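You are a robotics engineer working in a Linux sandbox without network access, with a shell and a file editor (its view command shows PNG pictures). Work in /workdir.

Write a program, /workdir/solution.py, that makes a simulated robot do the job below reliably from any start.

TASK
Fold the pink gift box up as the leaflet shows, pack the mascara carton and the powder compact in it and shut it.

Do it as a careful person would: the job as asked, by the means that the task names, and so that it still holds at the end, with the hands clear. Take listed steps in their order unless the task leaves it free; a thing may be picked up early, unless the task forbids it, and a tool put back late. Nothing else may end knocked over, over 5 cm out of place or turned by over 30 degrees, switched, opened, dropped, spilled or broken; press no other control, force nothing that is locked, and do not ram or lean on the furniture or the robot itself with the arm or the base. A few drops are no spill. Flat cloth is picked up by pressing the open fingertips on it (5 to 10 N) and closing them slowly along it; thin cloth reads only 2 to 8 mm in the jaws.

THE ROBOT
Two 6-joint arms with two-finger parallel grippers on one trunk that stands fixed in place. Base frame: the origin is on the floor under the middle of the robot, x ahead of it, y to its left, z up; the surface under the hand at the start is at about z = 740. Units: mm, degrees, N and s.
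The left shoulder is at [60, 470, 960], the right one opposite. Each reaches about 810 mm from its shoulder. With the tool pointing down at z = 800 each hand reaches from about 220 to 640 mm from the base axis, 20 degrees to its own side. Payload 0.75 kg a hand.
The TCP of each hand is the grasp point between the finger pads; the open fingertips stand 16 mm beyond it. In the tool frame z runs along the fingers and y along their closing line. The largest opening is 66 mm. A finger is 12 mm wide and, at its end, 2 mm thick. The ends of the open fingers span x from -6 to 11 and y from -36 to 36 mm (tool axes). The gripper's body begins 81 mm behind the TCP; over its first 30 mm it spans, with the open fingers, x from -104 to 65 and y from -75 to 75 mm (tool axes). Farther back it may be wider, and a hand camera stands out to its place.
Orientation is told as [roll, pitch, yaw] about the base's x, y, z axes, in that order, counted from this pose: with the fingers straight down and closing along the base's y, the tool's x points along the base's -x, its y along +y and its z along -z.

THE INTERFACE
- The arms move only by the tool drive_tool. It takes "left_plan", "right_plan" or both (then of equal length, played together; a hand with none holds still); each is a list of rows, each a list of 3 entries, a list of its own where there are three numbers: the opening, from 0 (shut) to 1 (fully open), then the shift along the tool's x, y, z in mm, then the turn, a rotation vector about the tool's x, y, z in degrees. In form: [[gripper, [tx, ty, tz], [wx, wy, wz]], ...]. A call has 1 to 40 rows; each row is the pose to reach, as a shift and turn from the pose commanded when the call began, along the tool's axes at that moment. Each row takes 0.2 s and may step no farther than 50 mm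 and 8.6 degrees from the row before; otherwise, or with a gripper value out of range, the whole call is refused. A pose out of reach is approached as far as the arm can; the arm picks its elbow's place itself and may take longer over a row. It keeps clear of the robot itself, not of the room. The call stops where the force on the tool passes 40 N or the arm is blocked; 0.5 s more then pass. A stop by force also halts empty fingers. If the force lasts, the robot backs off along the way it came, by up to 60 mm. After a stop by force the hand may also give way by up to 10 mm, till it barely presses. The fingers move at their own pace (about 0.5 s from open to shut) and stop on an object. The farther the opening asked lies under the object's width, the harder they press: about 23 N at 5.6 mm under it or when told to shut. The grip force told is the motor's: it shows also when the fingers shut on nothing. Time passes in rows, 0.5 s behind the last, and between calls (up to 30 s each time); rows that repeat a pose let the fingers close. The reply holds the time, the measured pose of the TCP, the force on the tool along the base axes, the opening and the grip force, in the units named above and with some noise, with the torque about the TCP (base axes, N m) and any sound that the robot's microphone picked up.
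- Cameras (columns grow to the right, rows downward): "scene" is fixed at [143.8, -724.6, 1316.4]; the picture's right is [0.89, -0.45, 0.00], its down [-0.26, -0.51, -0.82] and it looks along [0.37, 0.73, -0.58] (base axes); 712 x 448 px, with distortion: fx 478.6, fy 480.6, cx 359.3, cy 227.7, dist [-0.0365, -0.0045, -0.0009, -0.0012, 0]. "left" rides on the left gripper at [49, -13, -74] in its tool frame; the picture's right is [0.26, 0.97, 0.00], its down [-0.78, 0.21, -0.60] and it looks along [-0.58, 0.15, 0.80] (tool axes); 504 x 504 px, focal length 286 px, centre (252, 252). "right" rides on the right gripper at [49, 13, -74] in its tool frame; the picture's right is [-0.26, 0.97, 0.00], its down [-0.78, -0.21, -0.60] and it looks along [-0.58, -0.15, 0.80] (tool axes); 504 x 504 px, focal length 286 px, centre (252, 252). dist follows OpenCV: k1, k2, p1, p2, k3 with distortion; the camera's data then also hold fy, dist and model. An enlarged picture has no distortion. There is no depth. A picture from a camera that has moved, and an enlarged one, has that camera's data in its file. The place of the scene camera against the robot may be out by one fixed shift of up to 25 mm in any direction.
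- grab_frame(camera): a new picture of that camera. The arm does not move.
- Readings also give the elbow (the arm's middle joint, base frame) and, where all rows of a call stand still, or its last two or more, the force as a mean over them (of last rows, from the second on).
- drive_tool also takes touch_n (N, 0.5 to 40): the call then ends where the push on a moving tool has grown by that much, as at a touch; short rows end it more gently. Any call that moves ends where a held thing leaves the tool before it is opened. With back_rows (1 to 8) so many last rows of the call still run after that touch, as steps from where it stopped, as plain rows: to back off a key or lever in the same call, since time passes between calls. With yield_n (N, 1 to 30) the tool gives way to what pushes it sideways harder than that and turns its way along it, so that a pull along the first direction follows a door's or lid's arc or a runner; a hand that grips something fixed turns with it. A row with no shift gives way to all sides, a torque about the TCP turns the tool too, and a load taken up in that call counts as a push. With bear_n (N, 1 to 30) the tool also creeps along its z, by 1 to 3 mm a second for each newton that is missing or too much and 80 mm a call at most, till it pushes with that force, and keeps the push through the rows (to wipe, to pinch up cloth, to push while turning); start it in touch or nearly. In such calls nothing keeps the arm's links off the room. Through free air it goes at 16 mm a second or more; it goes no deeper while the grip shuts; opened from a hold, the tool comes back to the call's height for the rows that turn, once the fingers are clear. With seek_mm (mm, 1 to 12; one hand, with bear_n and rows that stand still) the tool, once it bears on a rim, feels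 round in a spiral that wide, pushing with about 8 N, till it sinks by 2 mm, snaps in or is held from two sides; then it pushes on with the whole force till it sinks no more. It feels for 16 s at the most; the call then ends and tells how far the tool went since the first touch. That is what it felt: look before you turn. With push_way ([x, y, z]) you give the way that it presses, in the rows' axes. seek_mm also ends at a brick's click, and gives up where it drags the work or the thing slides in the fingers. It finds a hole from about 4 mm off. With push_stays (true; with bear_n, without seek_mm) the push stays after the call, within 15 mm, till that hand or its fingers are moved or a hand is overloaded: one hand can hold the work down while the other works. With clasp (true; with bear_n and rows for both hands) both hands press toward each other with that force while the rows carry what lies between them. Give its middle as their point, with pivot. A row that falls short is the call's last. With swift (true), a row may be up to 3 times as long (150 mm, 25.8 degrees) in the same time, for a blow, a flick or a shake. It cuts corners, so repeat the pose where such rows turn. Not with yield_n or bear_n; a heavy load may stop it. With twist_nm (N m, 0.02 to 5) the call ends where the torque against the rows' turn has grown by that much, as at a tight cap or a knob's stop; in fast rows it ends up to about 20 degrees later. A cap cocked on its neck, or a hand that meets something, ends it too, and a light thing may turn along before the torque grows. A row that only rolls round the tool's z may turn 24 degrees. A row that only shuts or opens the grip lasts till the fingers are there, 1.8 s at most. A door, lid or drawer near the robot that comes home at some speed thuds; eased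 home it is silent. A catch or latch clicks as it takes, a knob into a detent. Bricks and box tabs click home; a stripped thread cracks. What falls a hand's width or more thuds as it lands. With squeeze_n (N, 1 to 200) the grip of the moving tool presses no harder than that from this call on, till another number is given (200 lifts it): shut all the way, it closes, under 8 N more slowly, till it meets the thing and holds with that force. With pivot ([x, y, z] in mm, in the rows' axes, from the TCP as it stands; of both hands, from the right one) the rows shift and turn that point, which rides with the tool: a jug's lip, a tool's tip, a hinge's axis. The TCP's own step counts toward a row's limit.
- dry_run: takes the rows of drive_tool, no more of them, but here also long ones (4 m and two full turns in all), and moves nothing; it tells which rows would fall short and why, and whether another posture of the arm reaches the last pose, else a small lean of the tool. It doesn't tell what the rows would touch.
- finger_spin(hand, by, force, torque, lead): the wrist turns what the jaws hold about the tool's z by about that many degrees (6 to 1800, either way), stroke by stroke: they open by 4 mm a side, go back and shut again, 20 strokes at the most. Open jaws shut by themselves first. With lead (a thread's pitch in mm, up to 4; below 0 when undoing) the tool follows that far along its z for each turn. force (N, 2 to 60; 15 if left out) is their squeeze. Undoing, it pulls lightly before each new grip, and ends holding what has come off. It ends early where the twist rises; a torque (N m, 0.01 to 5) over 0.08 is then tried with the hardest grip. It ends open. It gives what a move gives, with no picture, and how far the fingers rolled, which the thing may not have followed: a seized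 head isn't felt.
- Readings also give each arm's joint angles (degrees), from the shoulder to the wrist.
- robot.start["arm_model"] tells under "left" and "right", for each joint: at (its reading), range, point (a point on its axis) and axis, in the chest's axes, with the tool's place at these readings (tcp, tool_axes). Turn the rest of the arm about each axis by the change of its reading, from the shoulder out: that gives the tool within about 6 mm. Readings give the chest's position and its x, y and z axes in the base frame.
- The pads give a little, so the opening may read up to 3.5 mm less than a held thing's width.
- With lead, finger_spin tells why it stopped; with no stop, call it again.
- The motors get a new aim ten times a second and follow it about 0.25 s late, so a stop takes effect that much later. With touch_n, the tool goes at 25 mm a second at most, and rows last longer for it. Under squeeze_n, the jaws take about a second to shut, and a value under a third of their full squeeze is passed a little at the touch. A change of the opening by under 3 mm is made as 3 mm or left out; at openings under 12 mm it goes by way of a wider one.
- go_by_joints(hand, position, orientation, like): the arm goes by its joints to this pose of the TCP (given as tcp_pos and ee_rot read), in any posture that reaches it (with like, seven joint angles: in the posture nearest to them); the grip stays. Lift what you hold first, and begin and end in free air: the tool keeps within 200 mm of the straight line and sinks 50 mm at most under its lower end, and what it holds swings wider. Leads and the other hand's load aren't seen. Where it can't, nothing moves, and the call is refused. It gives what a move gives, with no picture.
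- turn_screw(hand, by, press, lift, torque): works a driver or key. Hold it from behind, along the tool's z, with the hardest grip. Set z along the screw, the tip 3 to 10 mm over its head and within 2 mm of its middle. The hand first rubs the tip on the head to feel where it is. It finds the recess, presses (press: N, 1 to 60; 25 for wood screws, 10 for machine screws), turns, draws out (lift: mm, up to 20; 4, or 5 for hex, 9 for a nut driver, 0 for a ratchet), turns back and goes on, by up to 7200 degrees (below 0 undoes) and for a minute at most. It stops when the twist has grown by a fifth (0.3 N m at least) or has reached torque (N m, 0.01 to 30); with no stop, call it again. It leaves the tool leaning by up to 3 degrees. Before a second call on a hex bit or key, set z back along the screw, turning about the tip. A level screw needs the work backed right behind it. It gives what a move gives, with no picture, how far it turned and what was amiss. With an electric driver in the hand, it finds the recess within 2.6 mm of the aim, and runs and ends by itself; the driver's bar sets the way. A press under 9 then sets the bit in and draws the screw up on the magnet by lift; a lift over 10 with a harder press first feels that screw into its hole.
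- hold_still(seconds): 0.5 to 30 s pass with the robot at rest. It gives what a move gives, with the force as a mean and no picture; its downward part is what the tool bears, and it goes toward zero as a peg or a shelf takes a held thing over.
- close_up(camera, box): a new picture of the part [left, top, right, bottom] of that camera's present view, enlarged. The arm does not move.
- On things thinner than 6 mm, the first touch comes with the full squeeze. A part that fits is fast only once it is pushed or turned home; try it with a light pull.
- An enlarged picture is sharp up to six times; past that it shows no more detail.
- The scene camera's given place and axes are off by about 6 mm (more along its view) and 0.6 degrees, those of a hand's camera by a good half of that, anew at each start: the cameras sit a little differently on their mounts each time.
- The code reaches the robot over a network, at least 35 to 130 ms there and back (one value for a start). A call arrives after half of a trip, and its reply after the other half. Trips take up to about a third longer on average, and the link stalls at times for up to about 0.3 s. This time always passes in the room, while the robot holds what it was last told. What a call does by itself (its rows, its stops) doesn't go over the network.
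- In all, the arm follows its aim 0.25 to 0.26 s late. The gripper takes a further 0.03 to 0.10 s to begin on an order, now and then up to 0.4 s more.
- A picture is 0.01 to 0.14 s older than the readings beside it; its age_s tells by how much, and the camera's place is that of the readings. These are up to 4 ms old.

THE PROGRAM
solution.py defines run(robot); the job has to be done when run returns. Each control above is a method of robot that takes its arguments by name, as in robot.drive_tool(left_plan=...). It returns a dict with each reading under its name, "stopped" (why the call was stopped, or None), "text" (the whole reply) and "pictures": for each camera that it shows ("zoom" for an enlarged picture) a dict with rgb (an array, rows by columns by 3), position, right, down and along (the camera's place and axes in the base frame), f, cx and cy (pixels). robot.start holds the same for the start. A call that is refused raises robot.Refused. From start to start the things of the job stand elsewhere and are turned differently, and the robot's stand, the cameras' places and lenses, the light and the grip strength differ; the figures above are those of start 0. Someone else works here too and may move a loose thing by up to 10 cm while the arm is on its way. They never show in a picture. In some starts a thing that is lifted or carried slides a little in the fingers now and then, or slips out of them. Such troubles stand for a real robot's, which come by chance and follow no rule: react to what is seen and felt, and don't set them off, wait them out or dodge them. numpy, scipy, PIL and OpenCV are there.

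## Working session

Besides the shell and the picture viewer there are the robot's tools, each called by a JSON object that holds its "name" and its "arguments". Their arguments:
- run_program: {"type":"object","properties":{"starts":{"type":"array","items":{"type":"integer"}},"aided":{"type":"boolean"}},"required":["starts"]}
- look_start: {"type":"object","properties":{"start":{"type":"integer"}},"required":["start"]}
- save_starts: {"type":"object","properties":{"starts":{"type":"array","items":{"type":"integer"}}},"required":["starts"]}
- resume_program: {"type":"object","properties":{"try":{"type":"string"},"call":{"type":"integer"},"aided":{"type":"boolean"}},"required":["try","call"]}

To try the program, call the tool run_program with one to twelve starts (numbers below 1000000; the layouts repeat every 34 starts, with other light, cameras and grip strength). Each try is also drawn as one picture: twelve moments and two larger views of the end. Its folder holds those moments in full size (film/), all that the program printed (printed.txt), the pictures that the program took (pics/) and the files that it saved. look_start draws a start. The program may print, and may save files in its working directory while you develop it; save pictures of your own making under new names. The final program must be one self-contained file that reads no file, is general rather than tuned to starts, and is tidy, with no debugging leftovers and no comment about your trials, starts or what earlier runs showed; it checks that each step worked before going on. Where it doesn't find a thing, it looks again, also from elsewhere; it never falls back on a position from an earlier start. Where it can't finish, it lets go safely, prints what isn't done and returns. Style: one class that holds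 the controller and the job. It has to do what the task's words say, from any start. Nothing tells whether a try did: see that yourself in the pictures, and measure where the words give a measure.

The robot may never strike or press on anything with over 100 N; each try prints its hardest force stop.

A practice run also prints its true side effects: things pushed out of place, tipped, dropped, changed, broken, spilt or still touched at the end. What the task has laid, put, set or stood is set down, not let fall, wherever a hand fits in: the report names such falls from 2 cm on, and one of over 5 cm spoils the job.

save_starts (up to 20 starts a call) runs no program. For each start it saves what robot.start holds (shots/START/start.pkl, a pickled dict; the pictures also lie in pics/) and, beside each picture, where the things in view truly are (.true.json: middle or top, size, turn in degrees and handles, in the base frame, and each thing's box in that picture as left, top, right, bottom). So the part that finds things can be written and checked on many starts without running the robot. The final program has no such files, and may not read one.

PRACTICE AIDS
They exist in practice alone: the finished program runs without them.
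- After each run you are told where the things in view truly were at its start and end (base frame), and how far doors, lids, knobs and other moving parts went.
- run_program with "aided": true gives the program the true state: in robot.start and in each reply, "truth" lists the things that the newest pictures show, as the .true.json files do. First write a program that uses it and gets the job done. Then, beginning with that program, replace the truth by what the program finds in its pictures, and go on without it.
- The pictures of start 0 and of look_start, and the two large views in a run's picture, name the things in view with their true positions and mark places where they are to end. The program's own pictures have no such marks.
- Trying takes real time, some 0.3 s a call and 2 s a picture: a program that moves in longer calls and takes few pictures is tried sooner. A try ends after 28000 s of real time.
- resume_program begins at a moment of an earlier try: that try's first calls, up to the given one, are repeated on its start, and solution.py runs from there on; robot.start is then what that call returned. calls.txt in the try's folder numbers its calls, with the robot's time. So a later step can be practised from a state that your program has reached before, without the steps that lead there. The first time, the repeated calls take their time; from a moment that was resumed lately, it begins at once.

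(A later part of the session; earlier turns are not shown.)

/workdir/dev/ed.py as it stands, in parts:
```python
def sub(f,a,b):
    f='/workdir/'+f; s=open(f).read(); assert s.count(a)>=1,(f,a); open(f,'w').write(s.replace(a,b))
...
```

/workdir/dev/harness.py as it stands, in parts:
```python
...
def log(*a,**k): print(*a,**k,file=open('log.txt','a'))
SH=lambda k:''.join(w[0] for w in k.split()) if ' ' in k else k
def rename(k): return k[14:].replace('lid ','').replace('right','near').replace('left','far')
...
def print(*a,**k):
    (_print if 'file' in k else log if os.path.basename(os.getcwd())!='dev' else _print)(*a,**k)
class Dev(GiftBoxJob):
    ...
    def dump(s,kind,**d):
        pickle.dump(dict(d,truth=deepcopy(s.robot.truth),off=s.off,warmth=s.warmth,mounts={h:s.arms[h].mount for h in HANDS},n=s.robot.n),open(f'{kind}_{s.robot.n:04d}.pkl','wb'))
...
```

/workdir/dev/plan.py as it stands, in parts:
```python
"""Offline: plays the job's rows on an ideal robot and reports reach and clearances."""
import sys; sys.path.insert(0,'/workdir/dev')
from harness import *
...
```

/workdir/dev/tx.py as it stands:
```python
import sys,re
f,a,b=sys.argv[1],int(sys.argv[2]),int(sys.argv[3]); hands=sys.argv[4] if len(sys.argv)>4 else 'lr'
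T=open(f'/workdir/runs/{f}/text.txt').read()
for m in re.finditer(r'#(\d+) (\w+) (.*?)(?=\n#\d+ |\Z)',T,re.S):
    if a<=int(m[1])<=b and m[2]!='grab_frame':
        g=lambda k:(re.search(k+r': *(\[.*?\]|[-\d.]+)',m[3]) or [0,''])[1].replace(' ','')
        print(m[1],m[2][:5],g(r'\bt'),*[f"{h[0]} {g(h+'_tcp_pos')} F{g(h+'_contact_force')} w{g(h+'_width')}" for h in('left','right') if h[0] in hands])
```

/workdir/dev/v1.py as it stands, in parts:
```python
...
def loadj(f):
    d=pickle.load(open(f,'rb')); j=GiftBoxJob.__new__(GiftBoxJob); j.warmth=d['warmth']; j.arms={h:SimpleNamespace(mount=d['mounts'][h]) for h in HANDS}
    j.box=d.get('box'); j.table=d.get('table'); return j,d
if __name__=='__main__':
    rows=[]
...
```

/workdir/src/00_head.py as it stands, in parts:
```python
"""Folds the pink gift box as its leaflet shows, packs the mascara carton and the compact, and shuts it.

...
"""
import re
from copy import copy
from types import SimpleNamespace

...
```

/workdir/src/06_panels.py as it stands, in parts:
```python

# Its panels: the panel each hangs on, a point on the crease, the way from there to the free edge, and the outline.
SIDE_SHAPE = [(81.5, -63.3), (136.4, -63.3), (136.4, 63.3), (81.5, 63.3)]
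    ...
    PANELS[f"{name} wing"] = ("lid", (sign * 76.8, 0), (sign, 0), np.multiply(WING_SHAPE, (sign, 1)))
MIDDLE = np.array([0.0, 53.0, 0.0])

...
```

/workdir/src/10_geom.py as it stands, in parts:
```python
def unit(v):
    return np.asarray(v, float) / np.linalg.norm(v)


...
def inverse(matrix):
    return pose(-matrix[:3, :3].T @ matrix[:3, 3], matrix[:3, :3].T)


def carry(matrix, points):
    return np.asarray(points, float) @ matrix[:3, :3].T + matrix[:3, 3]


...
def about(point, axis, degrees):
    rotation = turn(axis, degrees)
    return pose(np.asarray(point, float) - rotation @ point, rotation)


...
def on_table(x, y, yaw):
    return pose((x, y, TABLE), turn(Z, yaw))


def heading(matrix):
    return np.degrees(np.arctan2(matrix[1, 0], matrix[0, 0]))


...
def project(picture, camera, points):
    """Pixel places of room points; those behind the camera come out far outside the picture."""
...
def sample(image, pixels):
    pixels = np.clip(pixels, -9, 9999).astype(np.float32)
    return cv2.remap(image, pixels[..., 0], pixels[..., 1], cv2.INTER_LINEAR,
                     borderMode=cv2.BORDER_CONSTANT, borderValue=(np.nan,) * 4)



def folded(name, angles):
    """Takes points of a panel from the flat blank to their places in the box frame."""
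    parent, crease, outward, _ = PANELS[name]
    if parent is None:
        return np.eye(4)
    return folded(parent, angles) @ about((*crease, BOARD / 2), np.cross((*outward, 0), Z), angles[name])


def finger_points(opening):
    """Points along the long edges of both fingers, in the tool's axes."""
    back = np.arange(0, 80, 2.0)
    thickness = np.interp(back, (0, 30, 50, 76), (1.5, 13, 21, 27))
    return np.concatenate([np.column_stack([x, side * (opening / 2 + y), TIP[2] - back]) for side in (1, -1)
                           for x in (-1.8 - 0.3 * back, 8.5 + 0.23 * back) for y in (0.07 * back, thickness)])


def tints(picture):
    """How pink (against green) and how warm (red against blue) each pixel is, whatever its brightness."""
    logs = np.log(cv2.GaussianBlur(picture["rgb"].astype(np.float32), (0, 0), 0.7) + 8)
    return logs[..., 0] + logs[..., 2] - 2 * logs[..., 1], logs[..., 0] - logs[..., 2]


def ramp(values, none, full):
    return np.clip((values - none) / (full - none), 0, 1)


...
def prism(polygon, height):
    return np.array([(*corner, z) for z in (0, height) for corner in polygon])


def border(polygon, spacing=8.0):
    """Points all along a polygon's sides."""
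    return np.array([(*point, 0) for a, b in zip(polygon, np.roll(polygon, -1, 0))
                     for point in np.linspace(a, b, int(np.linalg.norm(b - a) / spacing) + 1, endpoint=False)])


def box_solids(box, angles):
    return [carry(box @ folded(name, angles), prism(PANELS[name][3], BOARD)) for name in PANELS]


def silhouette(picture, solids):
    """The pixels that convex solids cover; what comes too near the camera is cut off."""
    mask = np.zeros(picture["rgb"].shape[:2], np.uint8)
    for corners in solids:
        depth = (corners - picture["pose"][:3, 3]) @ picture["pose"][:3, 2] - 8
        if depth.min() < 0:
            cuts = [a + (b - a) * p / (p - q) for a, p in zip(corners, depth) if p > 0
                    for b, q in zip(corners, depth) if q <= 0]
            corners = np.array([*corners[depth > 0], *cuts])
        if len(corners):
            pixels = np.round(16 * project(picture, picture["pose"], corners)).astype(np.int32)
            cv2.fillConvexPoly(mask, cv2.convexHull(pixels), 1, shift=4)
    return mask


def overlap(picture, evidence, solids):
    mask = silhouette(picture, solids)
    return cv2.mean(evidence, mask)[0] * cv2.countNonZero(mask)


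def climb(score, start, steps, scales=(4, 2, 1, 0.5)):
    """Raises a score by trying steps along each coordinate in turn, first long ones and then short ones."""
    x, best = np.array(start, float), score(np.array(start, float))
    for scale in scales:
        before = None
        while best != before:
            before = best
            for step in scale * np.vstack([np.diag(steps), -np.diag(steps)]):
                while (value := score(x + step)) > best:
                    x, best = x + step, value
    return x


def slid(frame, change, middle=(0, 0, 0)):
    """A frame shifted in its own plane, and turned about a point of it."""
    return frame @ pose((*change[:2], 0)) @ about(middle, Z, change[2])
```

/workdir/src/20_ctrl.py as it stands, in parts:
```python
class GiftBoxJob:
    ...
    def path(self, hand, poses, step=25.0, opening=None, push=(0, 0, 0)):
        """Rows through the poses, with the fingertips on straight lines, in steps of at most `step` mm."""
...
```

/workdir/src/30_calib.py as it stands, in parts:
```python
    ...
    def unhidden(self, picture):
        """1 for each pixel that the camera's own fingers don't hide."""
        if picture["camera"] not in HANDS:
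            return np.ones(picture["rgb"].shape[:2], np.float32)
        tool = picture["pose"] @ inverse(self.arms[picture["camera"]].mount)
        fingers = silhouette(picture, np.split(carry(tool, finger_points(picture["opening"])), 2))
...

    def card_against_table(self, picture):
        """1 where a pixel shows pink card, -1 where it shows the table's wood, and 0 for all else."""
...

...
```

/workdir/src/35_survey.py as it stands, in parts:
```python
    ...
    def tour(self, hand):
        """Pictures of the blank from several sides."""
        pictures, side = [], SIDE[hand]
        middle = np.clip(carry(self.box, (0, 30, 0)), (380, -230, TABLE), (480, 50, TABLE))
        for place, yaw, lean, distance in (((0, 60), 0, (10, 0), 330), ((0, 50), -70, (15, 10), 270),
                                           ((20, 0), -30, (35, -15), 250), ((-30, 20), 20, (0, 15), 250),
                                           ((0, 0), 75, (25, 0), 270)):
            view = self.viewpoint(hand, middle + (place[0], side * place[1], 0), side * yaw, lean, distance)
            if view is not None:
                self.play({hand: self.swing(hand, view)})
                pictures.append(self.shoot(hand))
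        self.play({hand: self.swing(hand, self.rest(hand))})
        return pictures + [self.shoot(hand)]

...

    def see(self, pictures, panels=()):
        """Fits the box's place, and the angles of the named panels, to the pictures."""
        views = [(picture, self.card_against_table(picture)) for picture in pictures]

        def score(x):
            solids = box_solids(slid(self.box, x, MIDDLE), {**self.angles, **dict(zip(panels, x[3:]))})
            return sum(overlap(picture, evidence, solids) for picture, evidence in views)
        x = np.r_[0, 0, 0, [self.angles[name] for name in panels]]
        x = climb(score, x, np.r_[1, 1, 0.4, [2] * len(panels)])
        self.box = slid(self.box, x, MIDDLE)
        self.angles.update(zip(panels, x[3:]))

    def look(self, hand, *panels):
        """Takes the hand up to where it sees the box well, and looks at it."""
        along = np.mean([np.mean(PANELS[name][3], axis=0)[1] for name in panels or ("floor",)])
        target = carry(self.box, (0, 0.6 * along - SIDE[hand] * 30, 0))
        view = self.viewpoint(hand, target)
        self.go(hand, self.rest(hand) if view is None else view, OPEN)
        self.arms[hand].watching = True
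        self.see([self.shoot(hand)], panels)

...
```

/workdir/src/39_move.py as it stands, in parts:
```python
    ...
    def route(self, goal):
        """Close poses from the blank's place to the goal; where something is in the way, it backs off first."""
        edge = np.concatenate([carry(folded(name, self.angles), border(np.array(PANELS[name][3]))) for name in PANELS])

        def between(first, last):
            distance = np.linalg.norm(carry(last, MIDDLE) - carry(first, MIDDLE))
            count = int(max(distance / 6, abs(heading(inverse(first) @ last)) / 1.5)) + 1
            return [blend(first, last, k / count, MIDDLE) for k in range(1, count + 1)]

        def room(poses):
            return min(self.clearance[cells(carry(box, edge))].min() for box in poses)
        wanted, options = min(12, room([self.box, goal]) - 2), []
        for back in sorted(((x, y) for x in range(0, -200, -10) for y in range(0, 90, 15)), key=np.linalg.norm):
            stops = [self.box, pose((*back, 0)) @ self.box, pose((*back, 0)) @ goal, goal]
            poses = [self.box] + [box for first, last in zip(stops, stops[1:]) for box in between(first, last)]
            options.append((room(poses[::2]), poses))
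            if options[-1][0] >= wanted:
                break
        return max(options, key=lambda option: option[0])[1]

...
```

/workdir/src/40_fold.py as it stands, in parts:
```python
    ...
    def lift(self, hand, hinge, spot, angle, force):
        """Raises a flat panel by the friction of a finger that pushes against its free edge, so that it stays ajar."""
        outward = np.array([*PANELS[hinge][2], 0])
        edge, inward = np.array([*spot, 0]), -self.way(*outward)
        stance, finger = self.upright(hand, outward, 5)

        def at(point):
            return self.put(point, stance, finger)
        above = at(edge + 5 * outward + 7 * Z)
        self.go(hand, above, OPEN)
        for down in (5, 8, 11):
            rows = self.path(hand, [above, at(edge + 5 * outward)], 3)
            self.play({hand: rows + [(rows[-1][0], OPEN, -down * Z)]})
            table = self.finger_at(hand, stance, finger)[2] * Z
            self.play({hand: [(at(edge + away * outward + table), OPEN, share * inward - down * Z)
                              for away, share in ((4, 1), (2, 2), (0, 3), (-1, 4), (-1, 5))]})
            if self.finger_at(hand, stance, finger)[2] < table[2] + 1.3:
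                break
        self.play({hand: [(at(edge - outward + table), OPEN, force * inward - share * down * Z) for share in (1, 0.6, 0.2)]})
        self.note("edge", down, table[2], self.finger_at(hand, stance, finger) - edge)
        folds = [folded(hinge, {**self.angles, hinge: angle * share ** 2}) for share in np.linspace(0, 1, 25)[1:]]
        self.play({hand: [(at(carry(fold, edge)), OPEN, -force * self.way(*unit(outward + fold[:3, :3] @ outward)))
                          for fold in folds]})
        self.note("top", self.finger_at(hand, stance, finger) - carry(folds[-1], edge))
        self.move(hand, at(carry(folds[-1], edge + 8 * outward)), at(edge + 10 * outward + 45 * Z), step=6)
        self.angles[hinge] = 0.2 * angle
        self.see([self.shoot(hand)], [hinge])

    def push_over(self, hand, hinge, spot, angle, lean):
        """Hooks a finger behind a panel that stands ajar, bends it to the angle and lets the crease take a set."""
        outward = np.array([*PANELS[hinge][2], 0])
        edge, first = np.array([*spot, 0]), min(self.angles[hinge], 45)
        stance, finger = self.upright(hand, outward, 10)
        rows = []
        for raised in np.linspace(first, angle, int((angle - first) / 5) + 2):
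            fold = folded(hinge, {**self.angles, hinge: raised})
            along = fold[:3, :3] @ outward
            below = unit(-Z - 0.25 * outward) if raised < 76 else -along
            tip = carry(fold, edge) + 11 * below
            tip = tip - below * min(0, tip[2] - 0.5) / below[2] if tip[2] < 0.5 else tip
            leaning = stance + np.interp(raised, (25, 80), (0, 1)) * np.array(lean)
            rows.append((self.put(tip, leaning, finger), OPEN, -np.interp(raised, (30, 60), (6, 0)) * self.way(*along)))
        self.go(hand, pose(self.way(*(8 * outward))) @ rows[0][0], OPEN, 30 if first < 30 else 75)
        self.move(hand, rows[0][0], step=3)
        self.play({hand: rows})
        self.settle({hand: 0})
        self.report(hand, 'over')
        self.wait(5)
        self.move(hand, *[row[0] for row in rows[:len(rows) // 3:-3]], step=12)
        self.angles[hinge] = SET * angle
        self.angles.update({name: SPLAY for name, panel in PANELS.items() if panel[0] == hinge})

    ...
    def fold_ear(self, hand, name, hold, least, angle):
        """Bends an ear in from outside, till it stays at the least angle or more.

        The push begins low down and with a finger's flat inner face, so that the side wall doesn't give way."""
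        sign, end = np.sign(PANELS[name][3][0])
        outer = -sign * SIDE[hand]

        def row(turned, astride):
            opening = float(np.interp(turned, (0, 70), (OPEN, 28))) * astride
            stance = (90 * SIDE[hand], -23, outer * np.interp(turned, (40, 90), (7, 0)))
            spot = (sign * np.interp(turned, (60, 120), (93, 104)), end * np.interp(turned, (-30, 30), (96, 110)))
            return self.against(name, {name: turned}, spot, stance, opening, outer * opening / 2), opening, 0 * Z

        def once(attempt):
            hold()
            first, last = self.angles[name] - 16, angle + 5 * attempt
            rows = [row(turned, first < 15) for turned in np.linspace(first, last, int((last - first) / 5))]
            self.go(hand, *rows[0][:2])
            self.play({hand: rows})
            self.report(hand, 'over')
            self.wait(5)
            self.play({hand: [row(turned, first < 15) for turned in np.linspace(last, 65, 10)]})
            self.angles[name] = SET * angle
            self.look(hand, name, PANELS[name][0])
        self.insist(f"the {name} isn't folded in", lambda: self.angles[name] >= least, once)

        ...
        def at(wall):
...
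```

View /workdir/pics/v4.png

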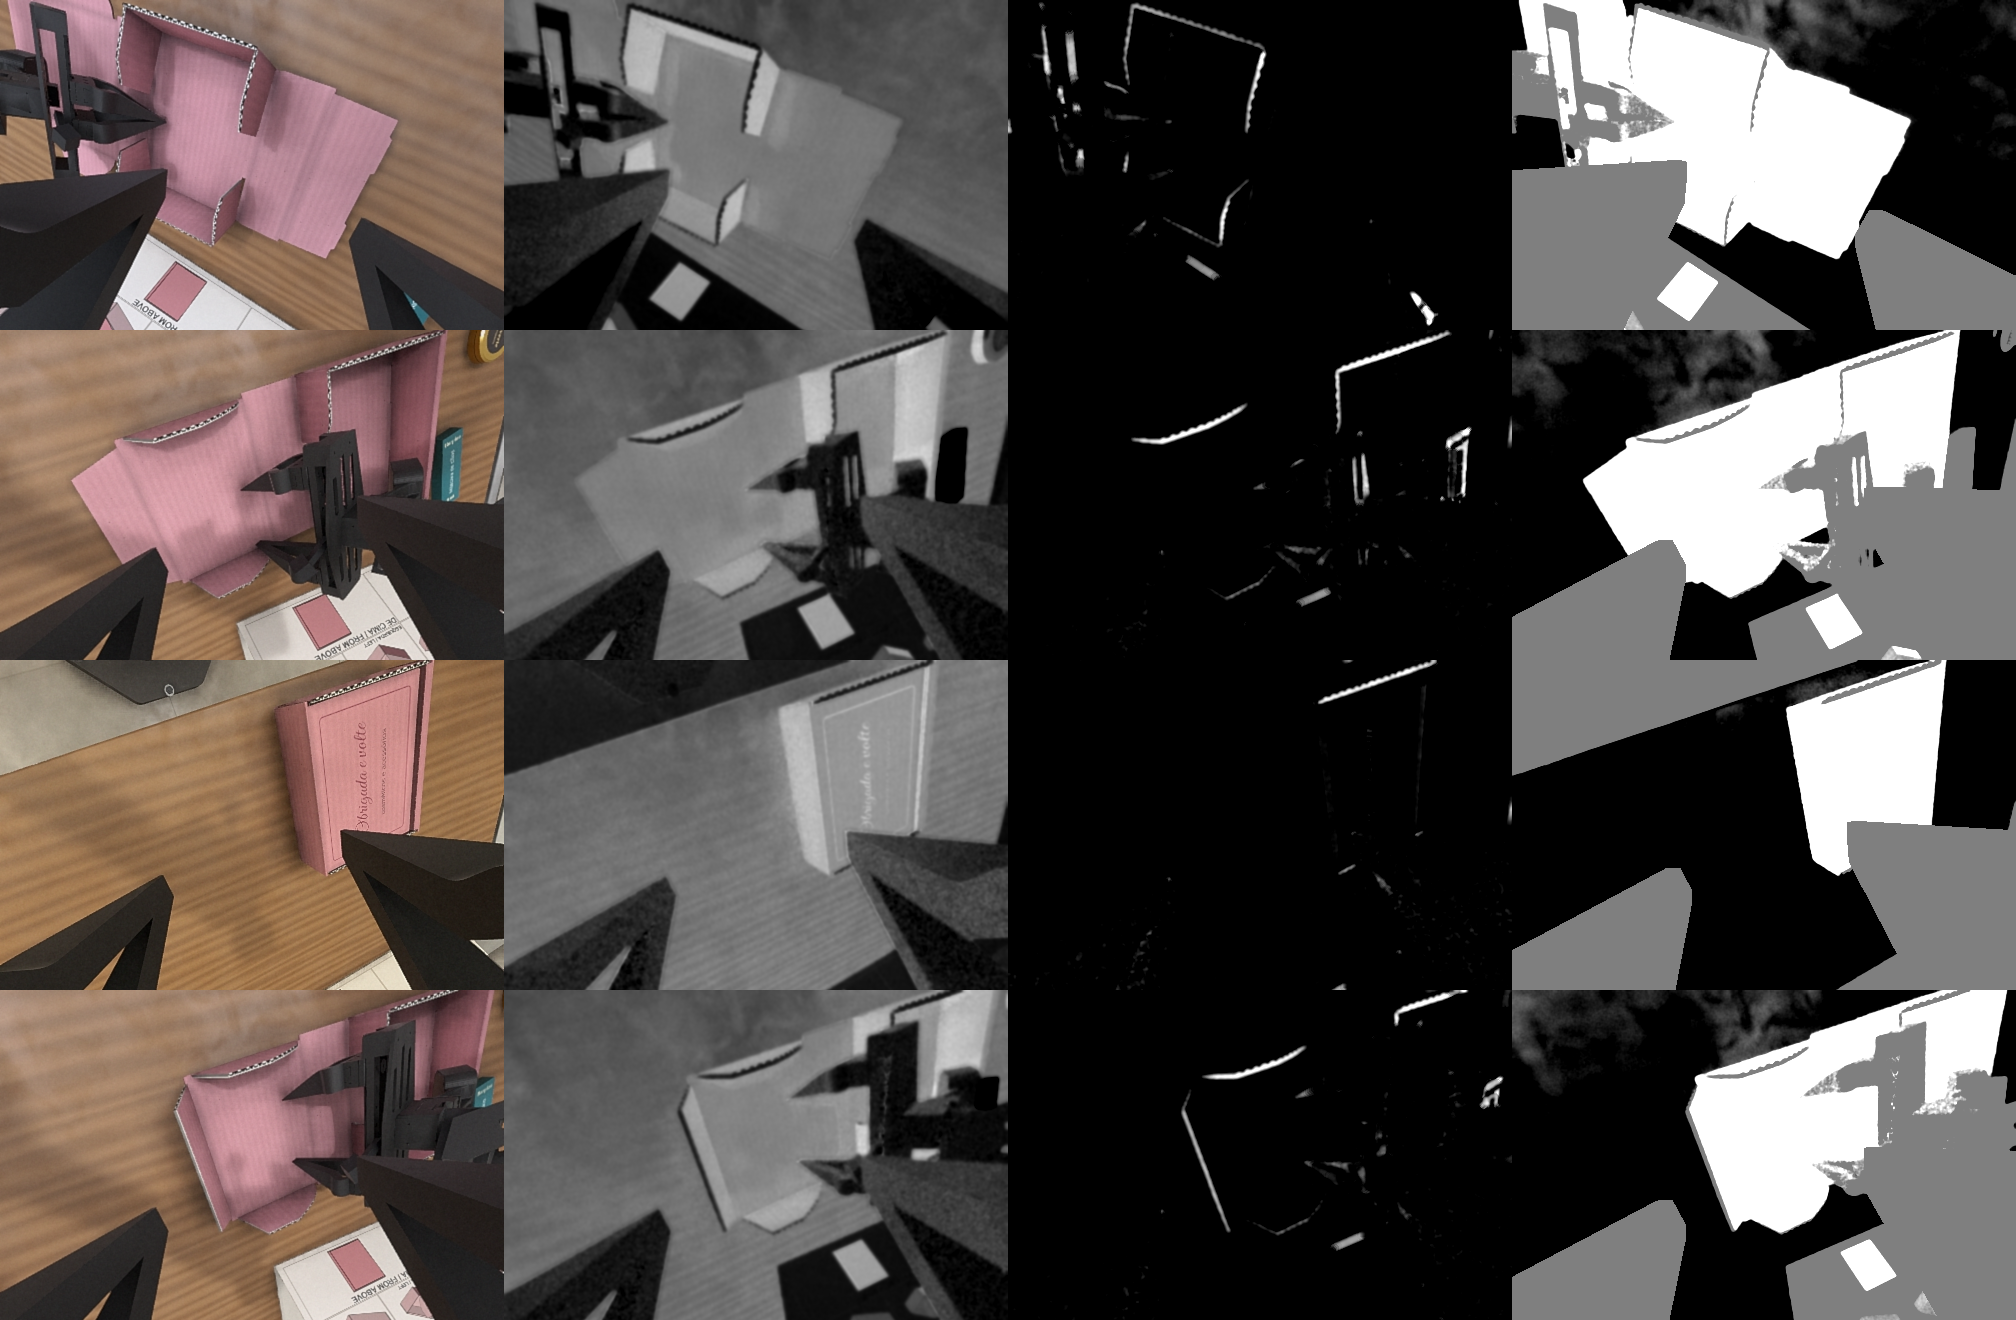

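```bash
cd /workdir; cat > /tmp/e.py <<'E'
import sys; sys.path.insert(0,'/workdir/dev')
from ed import *
between('src/06_panels.py','# Its panels:','MIDDLE =','''# Its panels: the panel each hangs on, a point on the crease, the way from there to the free edge, the outline, the
# corners along the cut edge that shows when it stands, and the angles that it can rest at.
Panel = namedtuple("Panel", "parent crease outward shape rim span", defaults=((), (0, 90)))
SIDE_SHAPE = [(81.5, -63.3), (136.4, -63.3), (136.4, 63.3), (81.5, 63.3)]
EAR_SHAPE = [(84.6, 63.3), (134.5, 63.3), (134.5, 103), (124.6, 122.9), (84.6, 122.9)]
WING_SHAPE = [(76.8, 127.5), (85, 129.1), (95, 135.2), (105, 146.2), (123.3, 178), (123.3, 218.6), (76.8, 236.5)]


def mirrored(*corners):
    return np.array([*corners, *[(-x, y) for x, y in reversed(corners)]])


PANELS = {
    "floor": Panel(None, (0, 0), Y, mirrored((81.5, -66.6), (81.5, 66.6))),
    "front wall": Panel("floor", (0, -66.6), -Y, mirrored((82.9, -121.6), (82.9, -66.6))),
    "wall top": Panel("front wall", (0, -121.6), -Y, mirrored((78.6, -128.4), (78.9, -121.6))),
    "inner wall": Panel("wall top", (0, -128.4), -Y, mirrored((75.7, -181.4), (78.6, -128.4)), (3, 0), (0, 110)),
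    "back wall": Panel("floor", (0, 66.6), Y, mirrored((81.4, 66.6), (81.4, 121.5))),
    "lid": Panel("back wall", (0, 121.5), Y, mirrored((76.8, 121.5), (76.8, 244.5)), (), (0, 95)),
    "flap": Panel("lid", (0, 244.5), Y, mirrored((71.8, 244.5), (60, 290)), (1, 2), (0, 100)),
}
for name, sign in (("near", 1), ("far", -1)):
    PANELS[f"{name} side"] = Panel("floor", (sign * 81.5, 0), sign * X, np.multiply(SIDE_SHAPE, (sign, 1)),
                                   (1, 2), (0, 104))
    for end, way in (("front", -1), ("back", 1)):
        PANELS[f"{name} {end} ear"] = Panel(f"{name} side", (0, way * 63.3), way * Y,
                                            np.multiply(EAR_SHAPE, (sign, way)), (1, 2, 3), (-50, 110))
    PANELS[f"{name} wing"] = Panel("lid", (sign * 76.8, 0), sign * X, np.multiply(WING_SHAPE, (sign, 1)),
                                   (2, 3, 4, 5, 6), (0, 112))
''')
sub('src/00_head.py','import re\n','import re\nfrom collections import namedtuple\n')
between('src/10_geom.py','def folded(','def finger_points','''def folded(name, angles):
    """Takes points of a panel from the flat blank to their places in the box frame."""
    panel = PANELS[name]
    if panel.parent is None:
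        return np.eye(4)
    return folded(panel.parent, angles) @ crease_turn(name, float(angles[name]))


@lru_cache(4096)
def crease_turn(name, angle):
    return about((*PANELS[name].crease, BOARD / 2), np.cross(PANELS[name].outward, Z), angle)


''')
sub('src/00_head.py','from types','from functools import lru_cache\nfrom types')
between('src/10_geom.py','def box_solids(','def silhouette','''def box_solids(box, angles):
    return [carry(box @ folded(name, angles), prism(panel.shape, BOARD)) for name, panel in PANELS.items()]


@lru_cache(None)
def rim_points(name):
    """Points 3 mm apart along a panel's cut edge, and the way that the edge faces at each."""
    shape = PANELS[name].shape
    corners, points, normals = shape[list(PANELS[name].rim)], [], []
    for a, b in zip(corners, corners[1:]):
        count, normal = int(np.linalg.norm(b - a) / 3), unit(np.cross((*(b - a), 0), Z))
        points += [(*(a + (b - a) * (k + 0.5) / count), BOARD / 2) for k in range(count)]
        normals += [normal * np.sign(normal[:2] @ (a - shape.mean(0)))] * count
    return np.array(points), np.array(normals)


def rim_match(picture, rims, box, angles):
    """How much of the picture's rim evidence lies on the cut edges that face the camera, in pixels of length."""
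    frames = {name: box @ folded(name, angles) for name, panel in PANELS.items() if panel.rim}
    points = np.vstack([carry(frame, rim_points(name)[0]) for name, frame in frames.items()])
    normals = np.vstack([rim_points(name)[1] @ frame[:3, :3].T for name, frame in frames.items()])
    sights = picture["pose"][:3, 3] - points
    distances = np.linalg.norm(sights, axis=1)
    weights = ramp((sights * normals).sum(1) / distances, 0.1, 0.4) * 3 * picture["f"] / np.maximum(distances, 150)
    return weights @ np.nan_to_num(sample(rims, project(picture, picture["pose"], points)[None]))[0]


''')
sub('src/10_geom.py','''def climb(score, start, steps, scales=(4, 2, 1, 0.5)):''','''def climb(score, start, steps, scales=(4, 2, 1, 0.5)):''')
sub('src/38_poses.py','np.array(PANELS[name][3])','PANELS[name].shape')
sub('src/39_move.py','border(np.array(PANELS[name][3]))','border(PANELS[name].shape)')
sub('src/40_fold.py','np.array([*PANELS[hinge][2], 0])','PANELS[hinge].outward')
sub('src/40_fold.py','panel[0] == hinge','panel.parent == hinge')
sub('src/40_fold.py','PANELS[name][3][0]','PANELS[name].shape[0]')
sub('src/40_fold.py','PANELS[name][0]','PANELS[name].parent')
sub('src/35_survey.py','PANELS[name][3]','PANELS[name].shape')
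between('src/35_survey.py','    def see(','    def look(','''    def box_evidence(self, picture):
        """Two images: 1 for card and -1 for what can't be the box; and how much each pixel looks like a cut edge."""
        smooth = cv2.GaussianBlur(picture["rgb"].astype(np.float32), (0, 0), 1.2) + 8
        faces, visible = self.card_against_table(picture), self.unhidden(picture)
        bright = smooth.mean(2) / np.percentile(smooth.mean(2)[faces > 0.5] if (faces > 0.5).any() else smooth, 75)
        dips = cv2.morphologyEx(np.log(smooth[..., 0] / smooth[..., 1]), cv2.MORPH_BLACKHAT,
                                cv2.getStructuringElement(cv2.MORPH_ELLIPSE, (11, 11)))
        rims = ramp(dips, 0.02, 0.16) * ramp(bright, 0.35, 0.55) * visible
        pale = ramp(bright, 0.8, 1.0) * np.clip(1 - np.abs(faces), 0, 1) * ramp(tints(picture)[0], -0.2, -0.1) * visible
        faces = faces * ramp(bright, 0.2, 0.3) - 0.5 * pale
        return np.maximum(faces, 2 * rims - 1).astype(np.float32), cv2.GaussianBlur(rims.astype(np.float32), (0, 0), 1.2)

    def see(self, pictures, panels=()):
        """Fits the box's place, and the angles of the named panels, to the pictures.

        Returns the share of the card in view that the fit leaves unexplained."""
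        views = [(picture, *self.box_evidence(picture)) for picture in pictures]
        start = np.r_[0, 0, 0, [self.angles[name] for name in panels]]
        spans = np.array([(-200, 200), (-200, 200), (-90, 90), *[PANELS[name].span for name in panels]])

        def state(x):
            return slid(self.box, x, MIDDLE), {**self.angles, **dict(zip(panels, np.clip(x, *spans.T)[3:]))}

        def score(x):
            box, angles = state(x)
            solids, costs = box_solids(box, angles), np.r_[15, 15, 20, [0.3] * len(panels)]
            return sum(overlap(picture, faces, solids) + 5 * rim_match(picture, rims, box, angles)
                       for picture, faces, rims in views) - costs @ np.abs(x - start)
        x, steps = start.copy(), np.r_[1, 1, 0.4, [2] * len(panels)]
        for scales in ((4, 2, 1), (2, 1, 0.5)):
            for k in range(3, len(x)):
                x = max((x, *(np.r_[x[:k], angle, x[k + 1:]] for angle in np.arange(*spans[k], 3))), key=score)
            x = climb(score, x, steps, scales)
        self.box, self.angles = state(x)
        wrong = whole = 1.0
        for picture, faces, _ in views:
            mask = silhouette(picture, box_solids(self.box, self.angles))
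            around = cv2.dilate(mask, np.ones((61, 61))) > mask
            wrong += np.maximum(-faces, 0)[mask > 0].sum() + np.maximum(faces, 0)[around].sum()
            whole += np.abs(faces)[mask > 0].sum()
        return wrong / whole

''')
E
python3 /tmp/e.py; cat > dev/v5.py <<'E'
from v1 import *
from multiprocessing import Pool
def true_angles(d): return {rename(k):t['now'] for k,t in d['truth'].items() if 'now' in t and k.startswith('pink')}
def one(f):
    j,d=loadj(f); b=d['truth']['pink gift box']
    if b.get('tilt',0)>3: return None
    j.box,j.angles=d['prior'][0].copy(),dict(d['prior'][1]); T=true_angles(d)
    tb=d['off']@on_table(*b['centre'][:2],b['yaw'])
    if np.linalg.norm((tb-j.box)[:2,3])>120: return None
    for k in PANELS:
        if k not in d['panels'] and k in T and 'ear' in k: j.angles[k]=T[k]
    t0=time.time(); q=j.see(d['pictures'],d['panels']); e=inverse(j.box)@tb
    return f,d['panels'],[j.angles[k] for k in d['panels']],[T.get(k,0) for k in d['panels']],[*e[:2,3],heading(e)],q,time.time()-t0
if __name__=='__main__':
    fs=sorted(sum([glob.glob(f'/workdir/runs/{a}/see_*.pkl') for a in sys.argv[1:]],[]))
    R=[r for r in Pool(2).map(one,fs) if r]; pickle.dump(R,open('/tmp/v5.pkl','wb'))
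    E=np.array([r[4] for r in R]); print(len(R),'pose rms',np.sqrt((E**2).mean(0)),'p95',np.percentile(np.abs(E),95,axis=0),'t',np.mean([r[6] for r in R]),'q',np.percentile([r[5] for r in R],(50,90,100))*100)
    by={}
    for f,P,A,T,e,q,t in R:
        for k,a,b in zip(P,A,T): by.setdefault((k.split()[-1],'up' if b>30 else 'low'),[]).append(a-b)
        if max(abs(e[0]),abs(e[1]))>4 or abs(e[2])>1.6 or q>0.08 or any(abs(a-b)>9 for a,b in zip(A,T)): print(f[14:-4].replace('start',''),[SH(k) for k in P],np.round(A),np.round(T),np.round(e,1),'%.2f'%q)
    for k,v in by.items(): print(k,len(v),'%.1f %.1f'%(np.median(v),np.percentile(np.abs(v),80)),end=' | ')
E
cd dev; OMP_NUM_THREADS=1 python3 v5.py '049_*' '048_*'
```

```text
132 pose rms [1.6 1.5 0.5] p95 [3.2 3.  1. ] t 0.18932869578852798 q [0.7 1.5 3.7]
048_23/see_0388 ['fw'] [34.] [52.] [0.1 0.4 0. ] 0.01
048_23/see_0423 ['fw'] [34.] [52.] [-0.2  1.4 -1. ] 0.01
049_12/see_0207 ['fs'] [17.] [0.] [ 1.3  0.5 -0.3] 0.01
049_12/see_0217 ['fs'] [17.] [-0.] [ 2.5  1.5 -0.1] 0.01
049_12/see_0229 ['fs'] [16.] [1.] [ 2.   2.  -0.1] 0.01
049_12/see_0239 ['fs'] [26.] [11.] [ 4.   3.  -0.3] 0.01
049_12/see_0290 ['ns'] [28.] [15.] [-3.1  0.5 -0.5] 0.01
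049_12/see_0459 ['fw'] [13.] [0.] [-2.7 -1.6 -1. ] 0.00
049_12/see_0499 ['fw'] [14.] [0.] [ 0. -1. -1.] 0.00
049_12/see_0509 ['fw'] [22.] [12.] [-2.  -2.5 -1. ] 0.00
049_12/see_0563 ['flap'] [33.] [1.] [-5.1 -4.5 -0.2] 0.01
049_22/see_0102 ['fs'] [19.] [8.] [3.1 1.  0.5] 0.02
049_22/see_0165 ['ns'] [27.] [13.] [-2.6  1.4  0.3] 0.02
049_22/see_0404 ['flap'] [36.] [1.] [-6.7 -5.1  0.2] 0.01
049_26/see_0200 ['ns'] [31.] [1.] [-1.8  1.3 -0.4] 0.00
049_26/see_0210 ['ns'] [29.] [15.] [-2.7  1.3 -0.4] 0.00
049_26/see_0446 ['flap'] [37.] [1.] [-6.9 -5.7 -0.6] 0.01
049_31/see_0084 ['fs'] [17.] [4.] [2.4 3.  0.2] 0.01
049_31/see_0387 ['flap'] [31.] [1.] [-2.2 -2.9 -0.2] 0.01
('ear', 'up') 22 1.9 2.9 | ('side', 'up') 30 0.5 1.1 | ('top', 'low') 11 -1.1 4.2 | ('wall', 'up') 13 0.4 6.1 | ('side', 'low') 15 13.5 15.6 | ('wing', 'low') 14 5.8 8.7 | ('wing', 'up') 8 -0.1 2.5 | ('flap', 'low') 8 18.8 33.6 | ('flap', 'up') 4 0.6 1.5 | ('lid', 'up') 2 -3.8 3.8 | 
```

```bash
cd /workdir; cat > dev/s2.py <<'E'
import glob,re,sys,numpy as np
res={}
for f in sorted(sum([glob.glob(f'/workdir/runs/{a}_*/log.txt') for a in sys.argv[1:]],[])):
    L=open(f).read().split('\n')
    for i,l in enumerate(L):
        if l.startswith('    edge') and 'top' in L[i+1]:
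            v=lambda s:np.array(re.search(r'\[(.*)\]',s)[1].split(),float)
            e=v(l); m=re.search(r'see . (\w+)~(-?\d+) \|(.*)',L[i+2])
            if not m: continue
            k=m[1]; tr=re.search(r'\b'+k+r'=(-?\d+)',m[3]); w=l.split()
            res.setdefault(k,{}).setdefault(f[14:-8].replace('_start','/'),[]).append('%s%.1f:%s'%('' if w[1]=='5' else 'D',e[2]-float(w[2]),tr[1] if tr else '-'))
for k,v in res.items(): print(k,' | '.join(r[1:]+' '+' '.join(a) for r,a in v.items()))
E
python3 dev/s2.py 047 048 049; python3 dev/tx.py 049_start12 452 459 r
```

```text
fs 47/12 2.9:- 0.8:14 | 47/22 0.9:- 2.9:- 1.4:14 | 47/23 4.5:1 1.5:14 | 47/26 0.3:12 | 47/31 1.9:1 0.6:13 | 49/12 3.6:- 3.8:- D1.5:- 0.2:11 | 49/22 2.1:8 | 49/26 0.8:13 | 49/31 1.3:4 1.2:16
ns 47/12 0.3:4 0.5:17 | 47/22 -0.2:- 0.5:- 0.0:2 0.2:14 | 47/23 0.1:- -0.2:7 | 47/26 0.1:- -0.2:13 | 47/31 -0.4:15 | 49/12 0.2:3 0.0:15 | 49/22 0.2:- -0.2:13 | 49/26 0.1:- 0.4:15 | 49/31 0.0:14
wt 48/23 1.7:- 0.5:17 | 49/12 0.6:17 | 49/22 0.2:16 | 49/26 1.1:18 | 49/31 0.1:16
fw 49/12 4.2:- 5.3:- 4.6:- 7.8:- 3.8:- 3.3:12 | 49/22 2.4:12 | 49/26 1.3:13 | 49/31 2.1:11
nw 49/12 0.1:12 | 49/22 0.1:13 | 49/26 0.4:- 0.3:16 | 49/31 0.1:15
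flap 49/12 1.2:1 0.6:14 | 49/22 0.8:1 0.3:16 | 49/26 0.1:1 -0.1:16 | 49/31 0.0:- -0.1:14
452 drive 879.7 r [484.4,-112.9,770.4] F[2.0,0.6,2.3] w65.6
453 drive 881.2 r [483.0,-113.7,761.8] F[-5.6,-3.8,8.6] w64.6
454 drive 882.8 r [481.3,-113.8,761.6] F[13.8,6.5,0.9] w65.9
455 drive 884.0 r [481.1,-113.1,765.9] F[0.9,-6.6,-2.6] w65.9
456 drive 889.4 r [459.9,-107.4,786.0] F[9.9,6.7,-2.9] w65.6
457 drive 891.0 r [490.4,-113.7,809.0] F[-11.6,-8.4,0.8] w65.6
```

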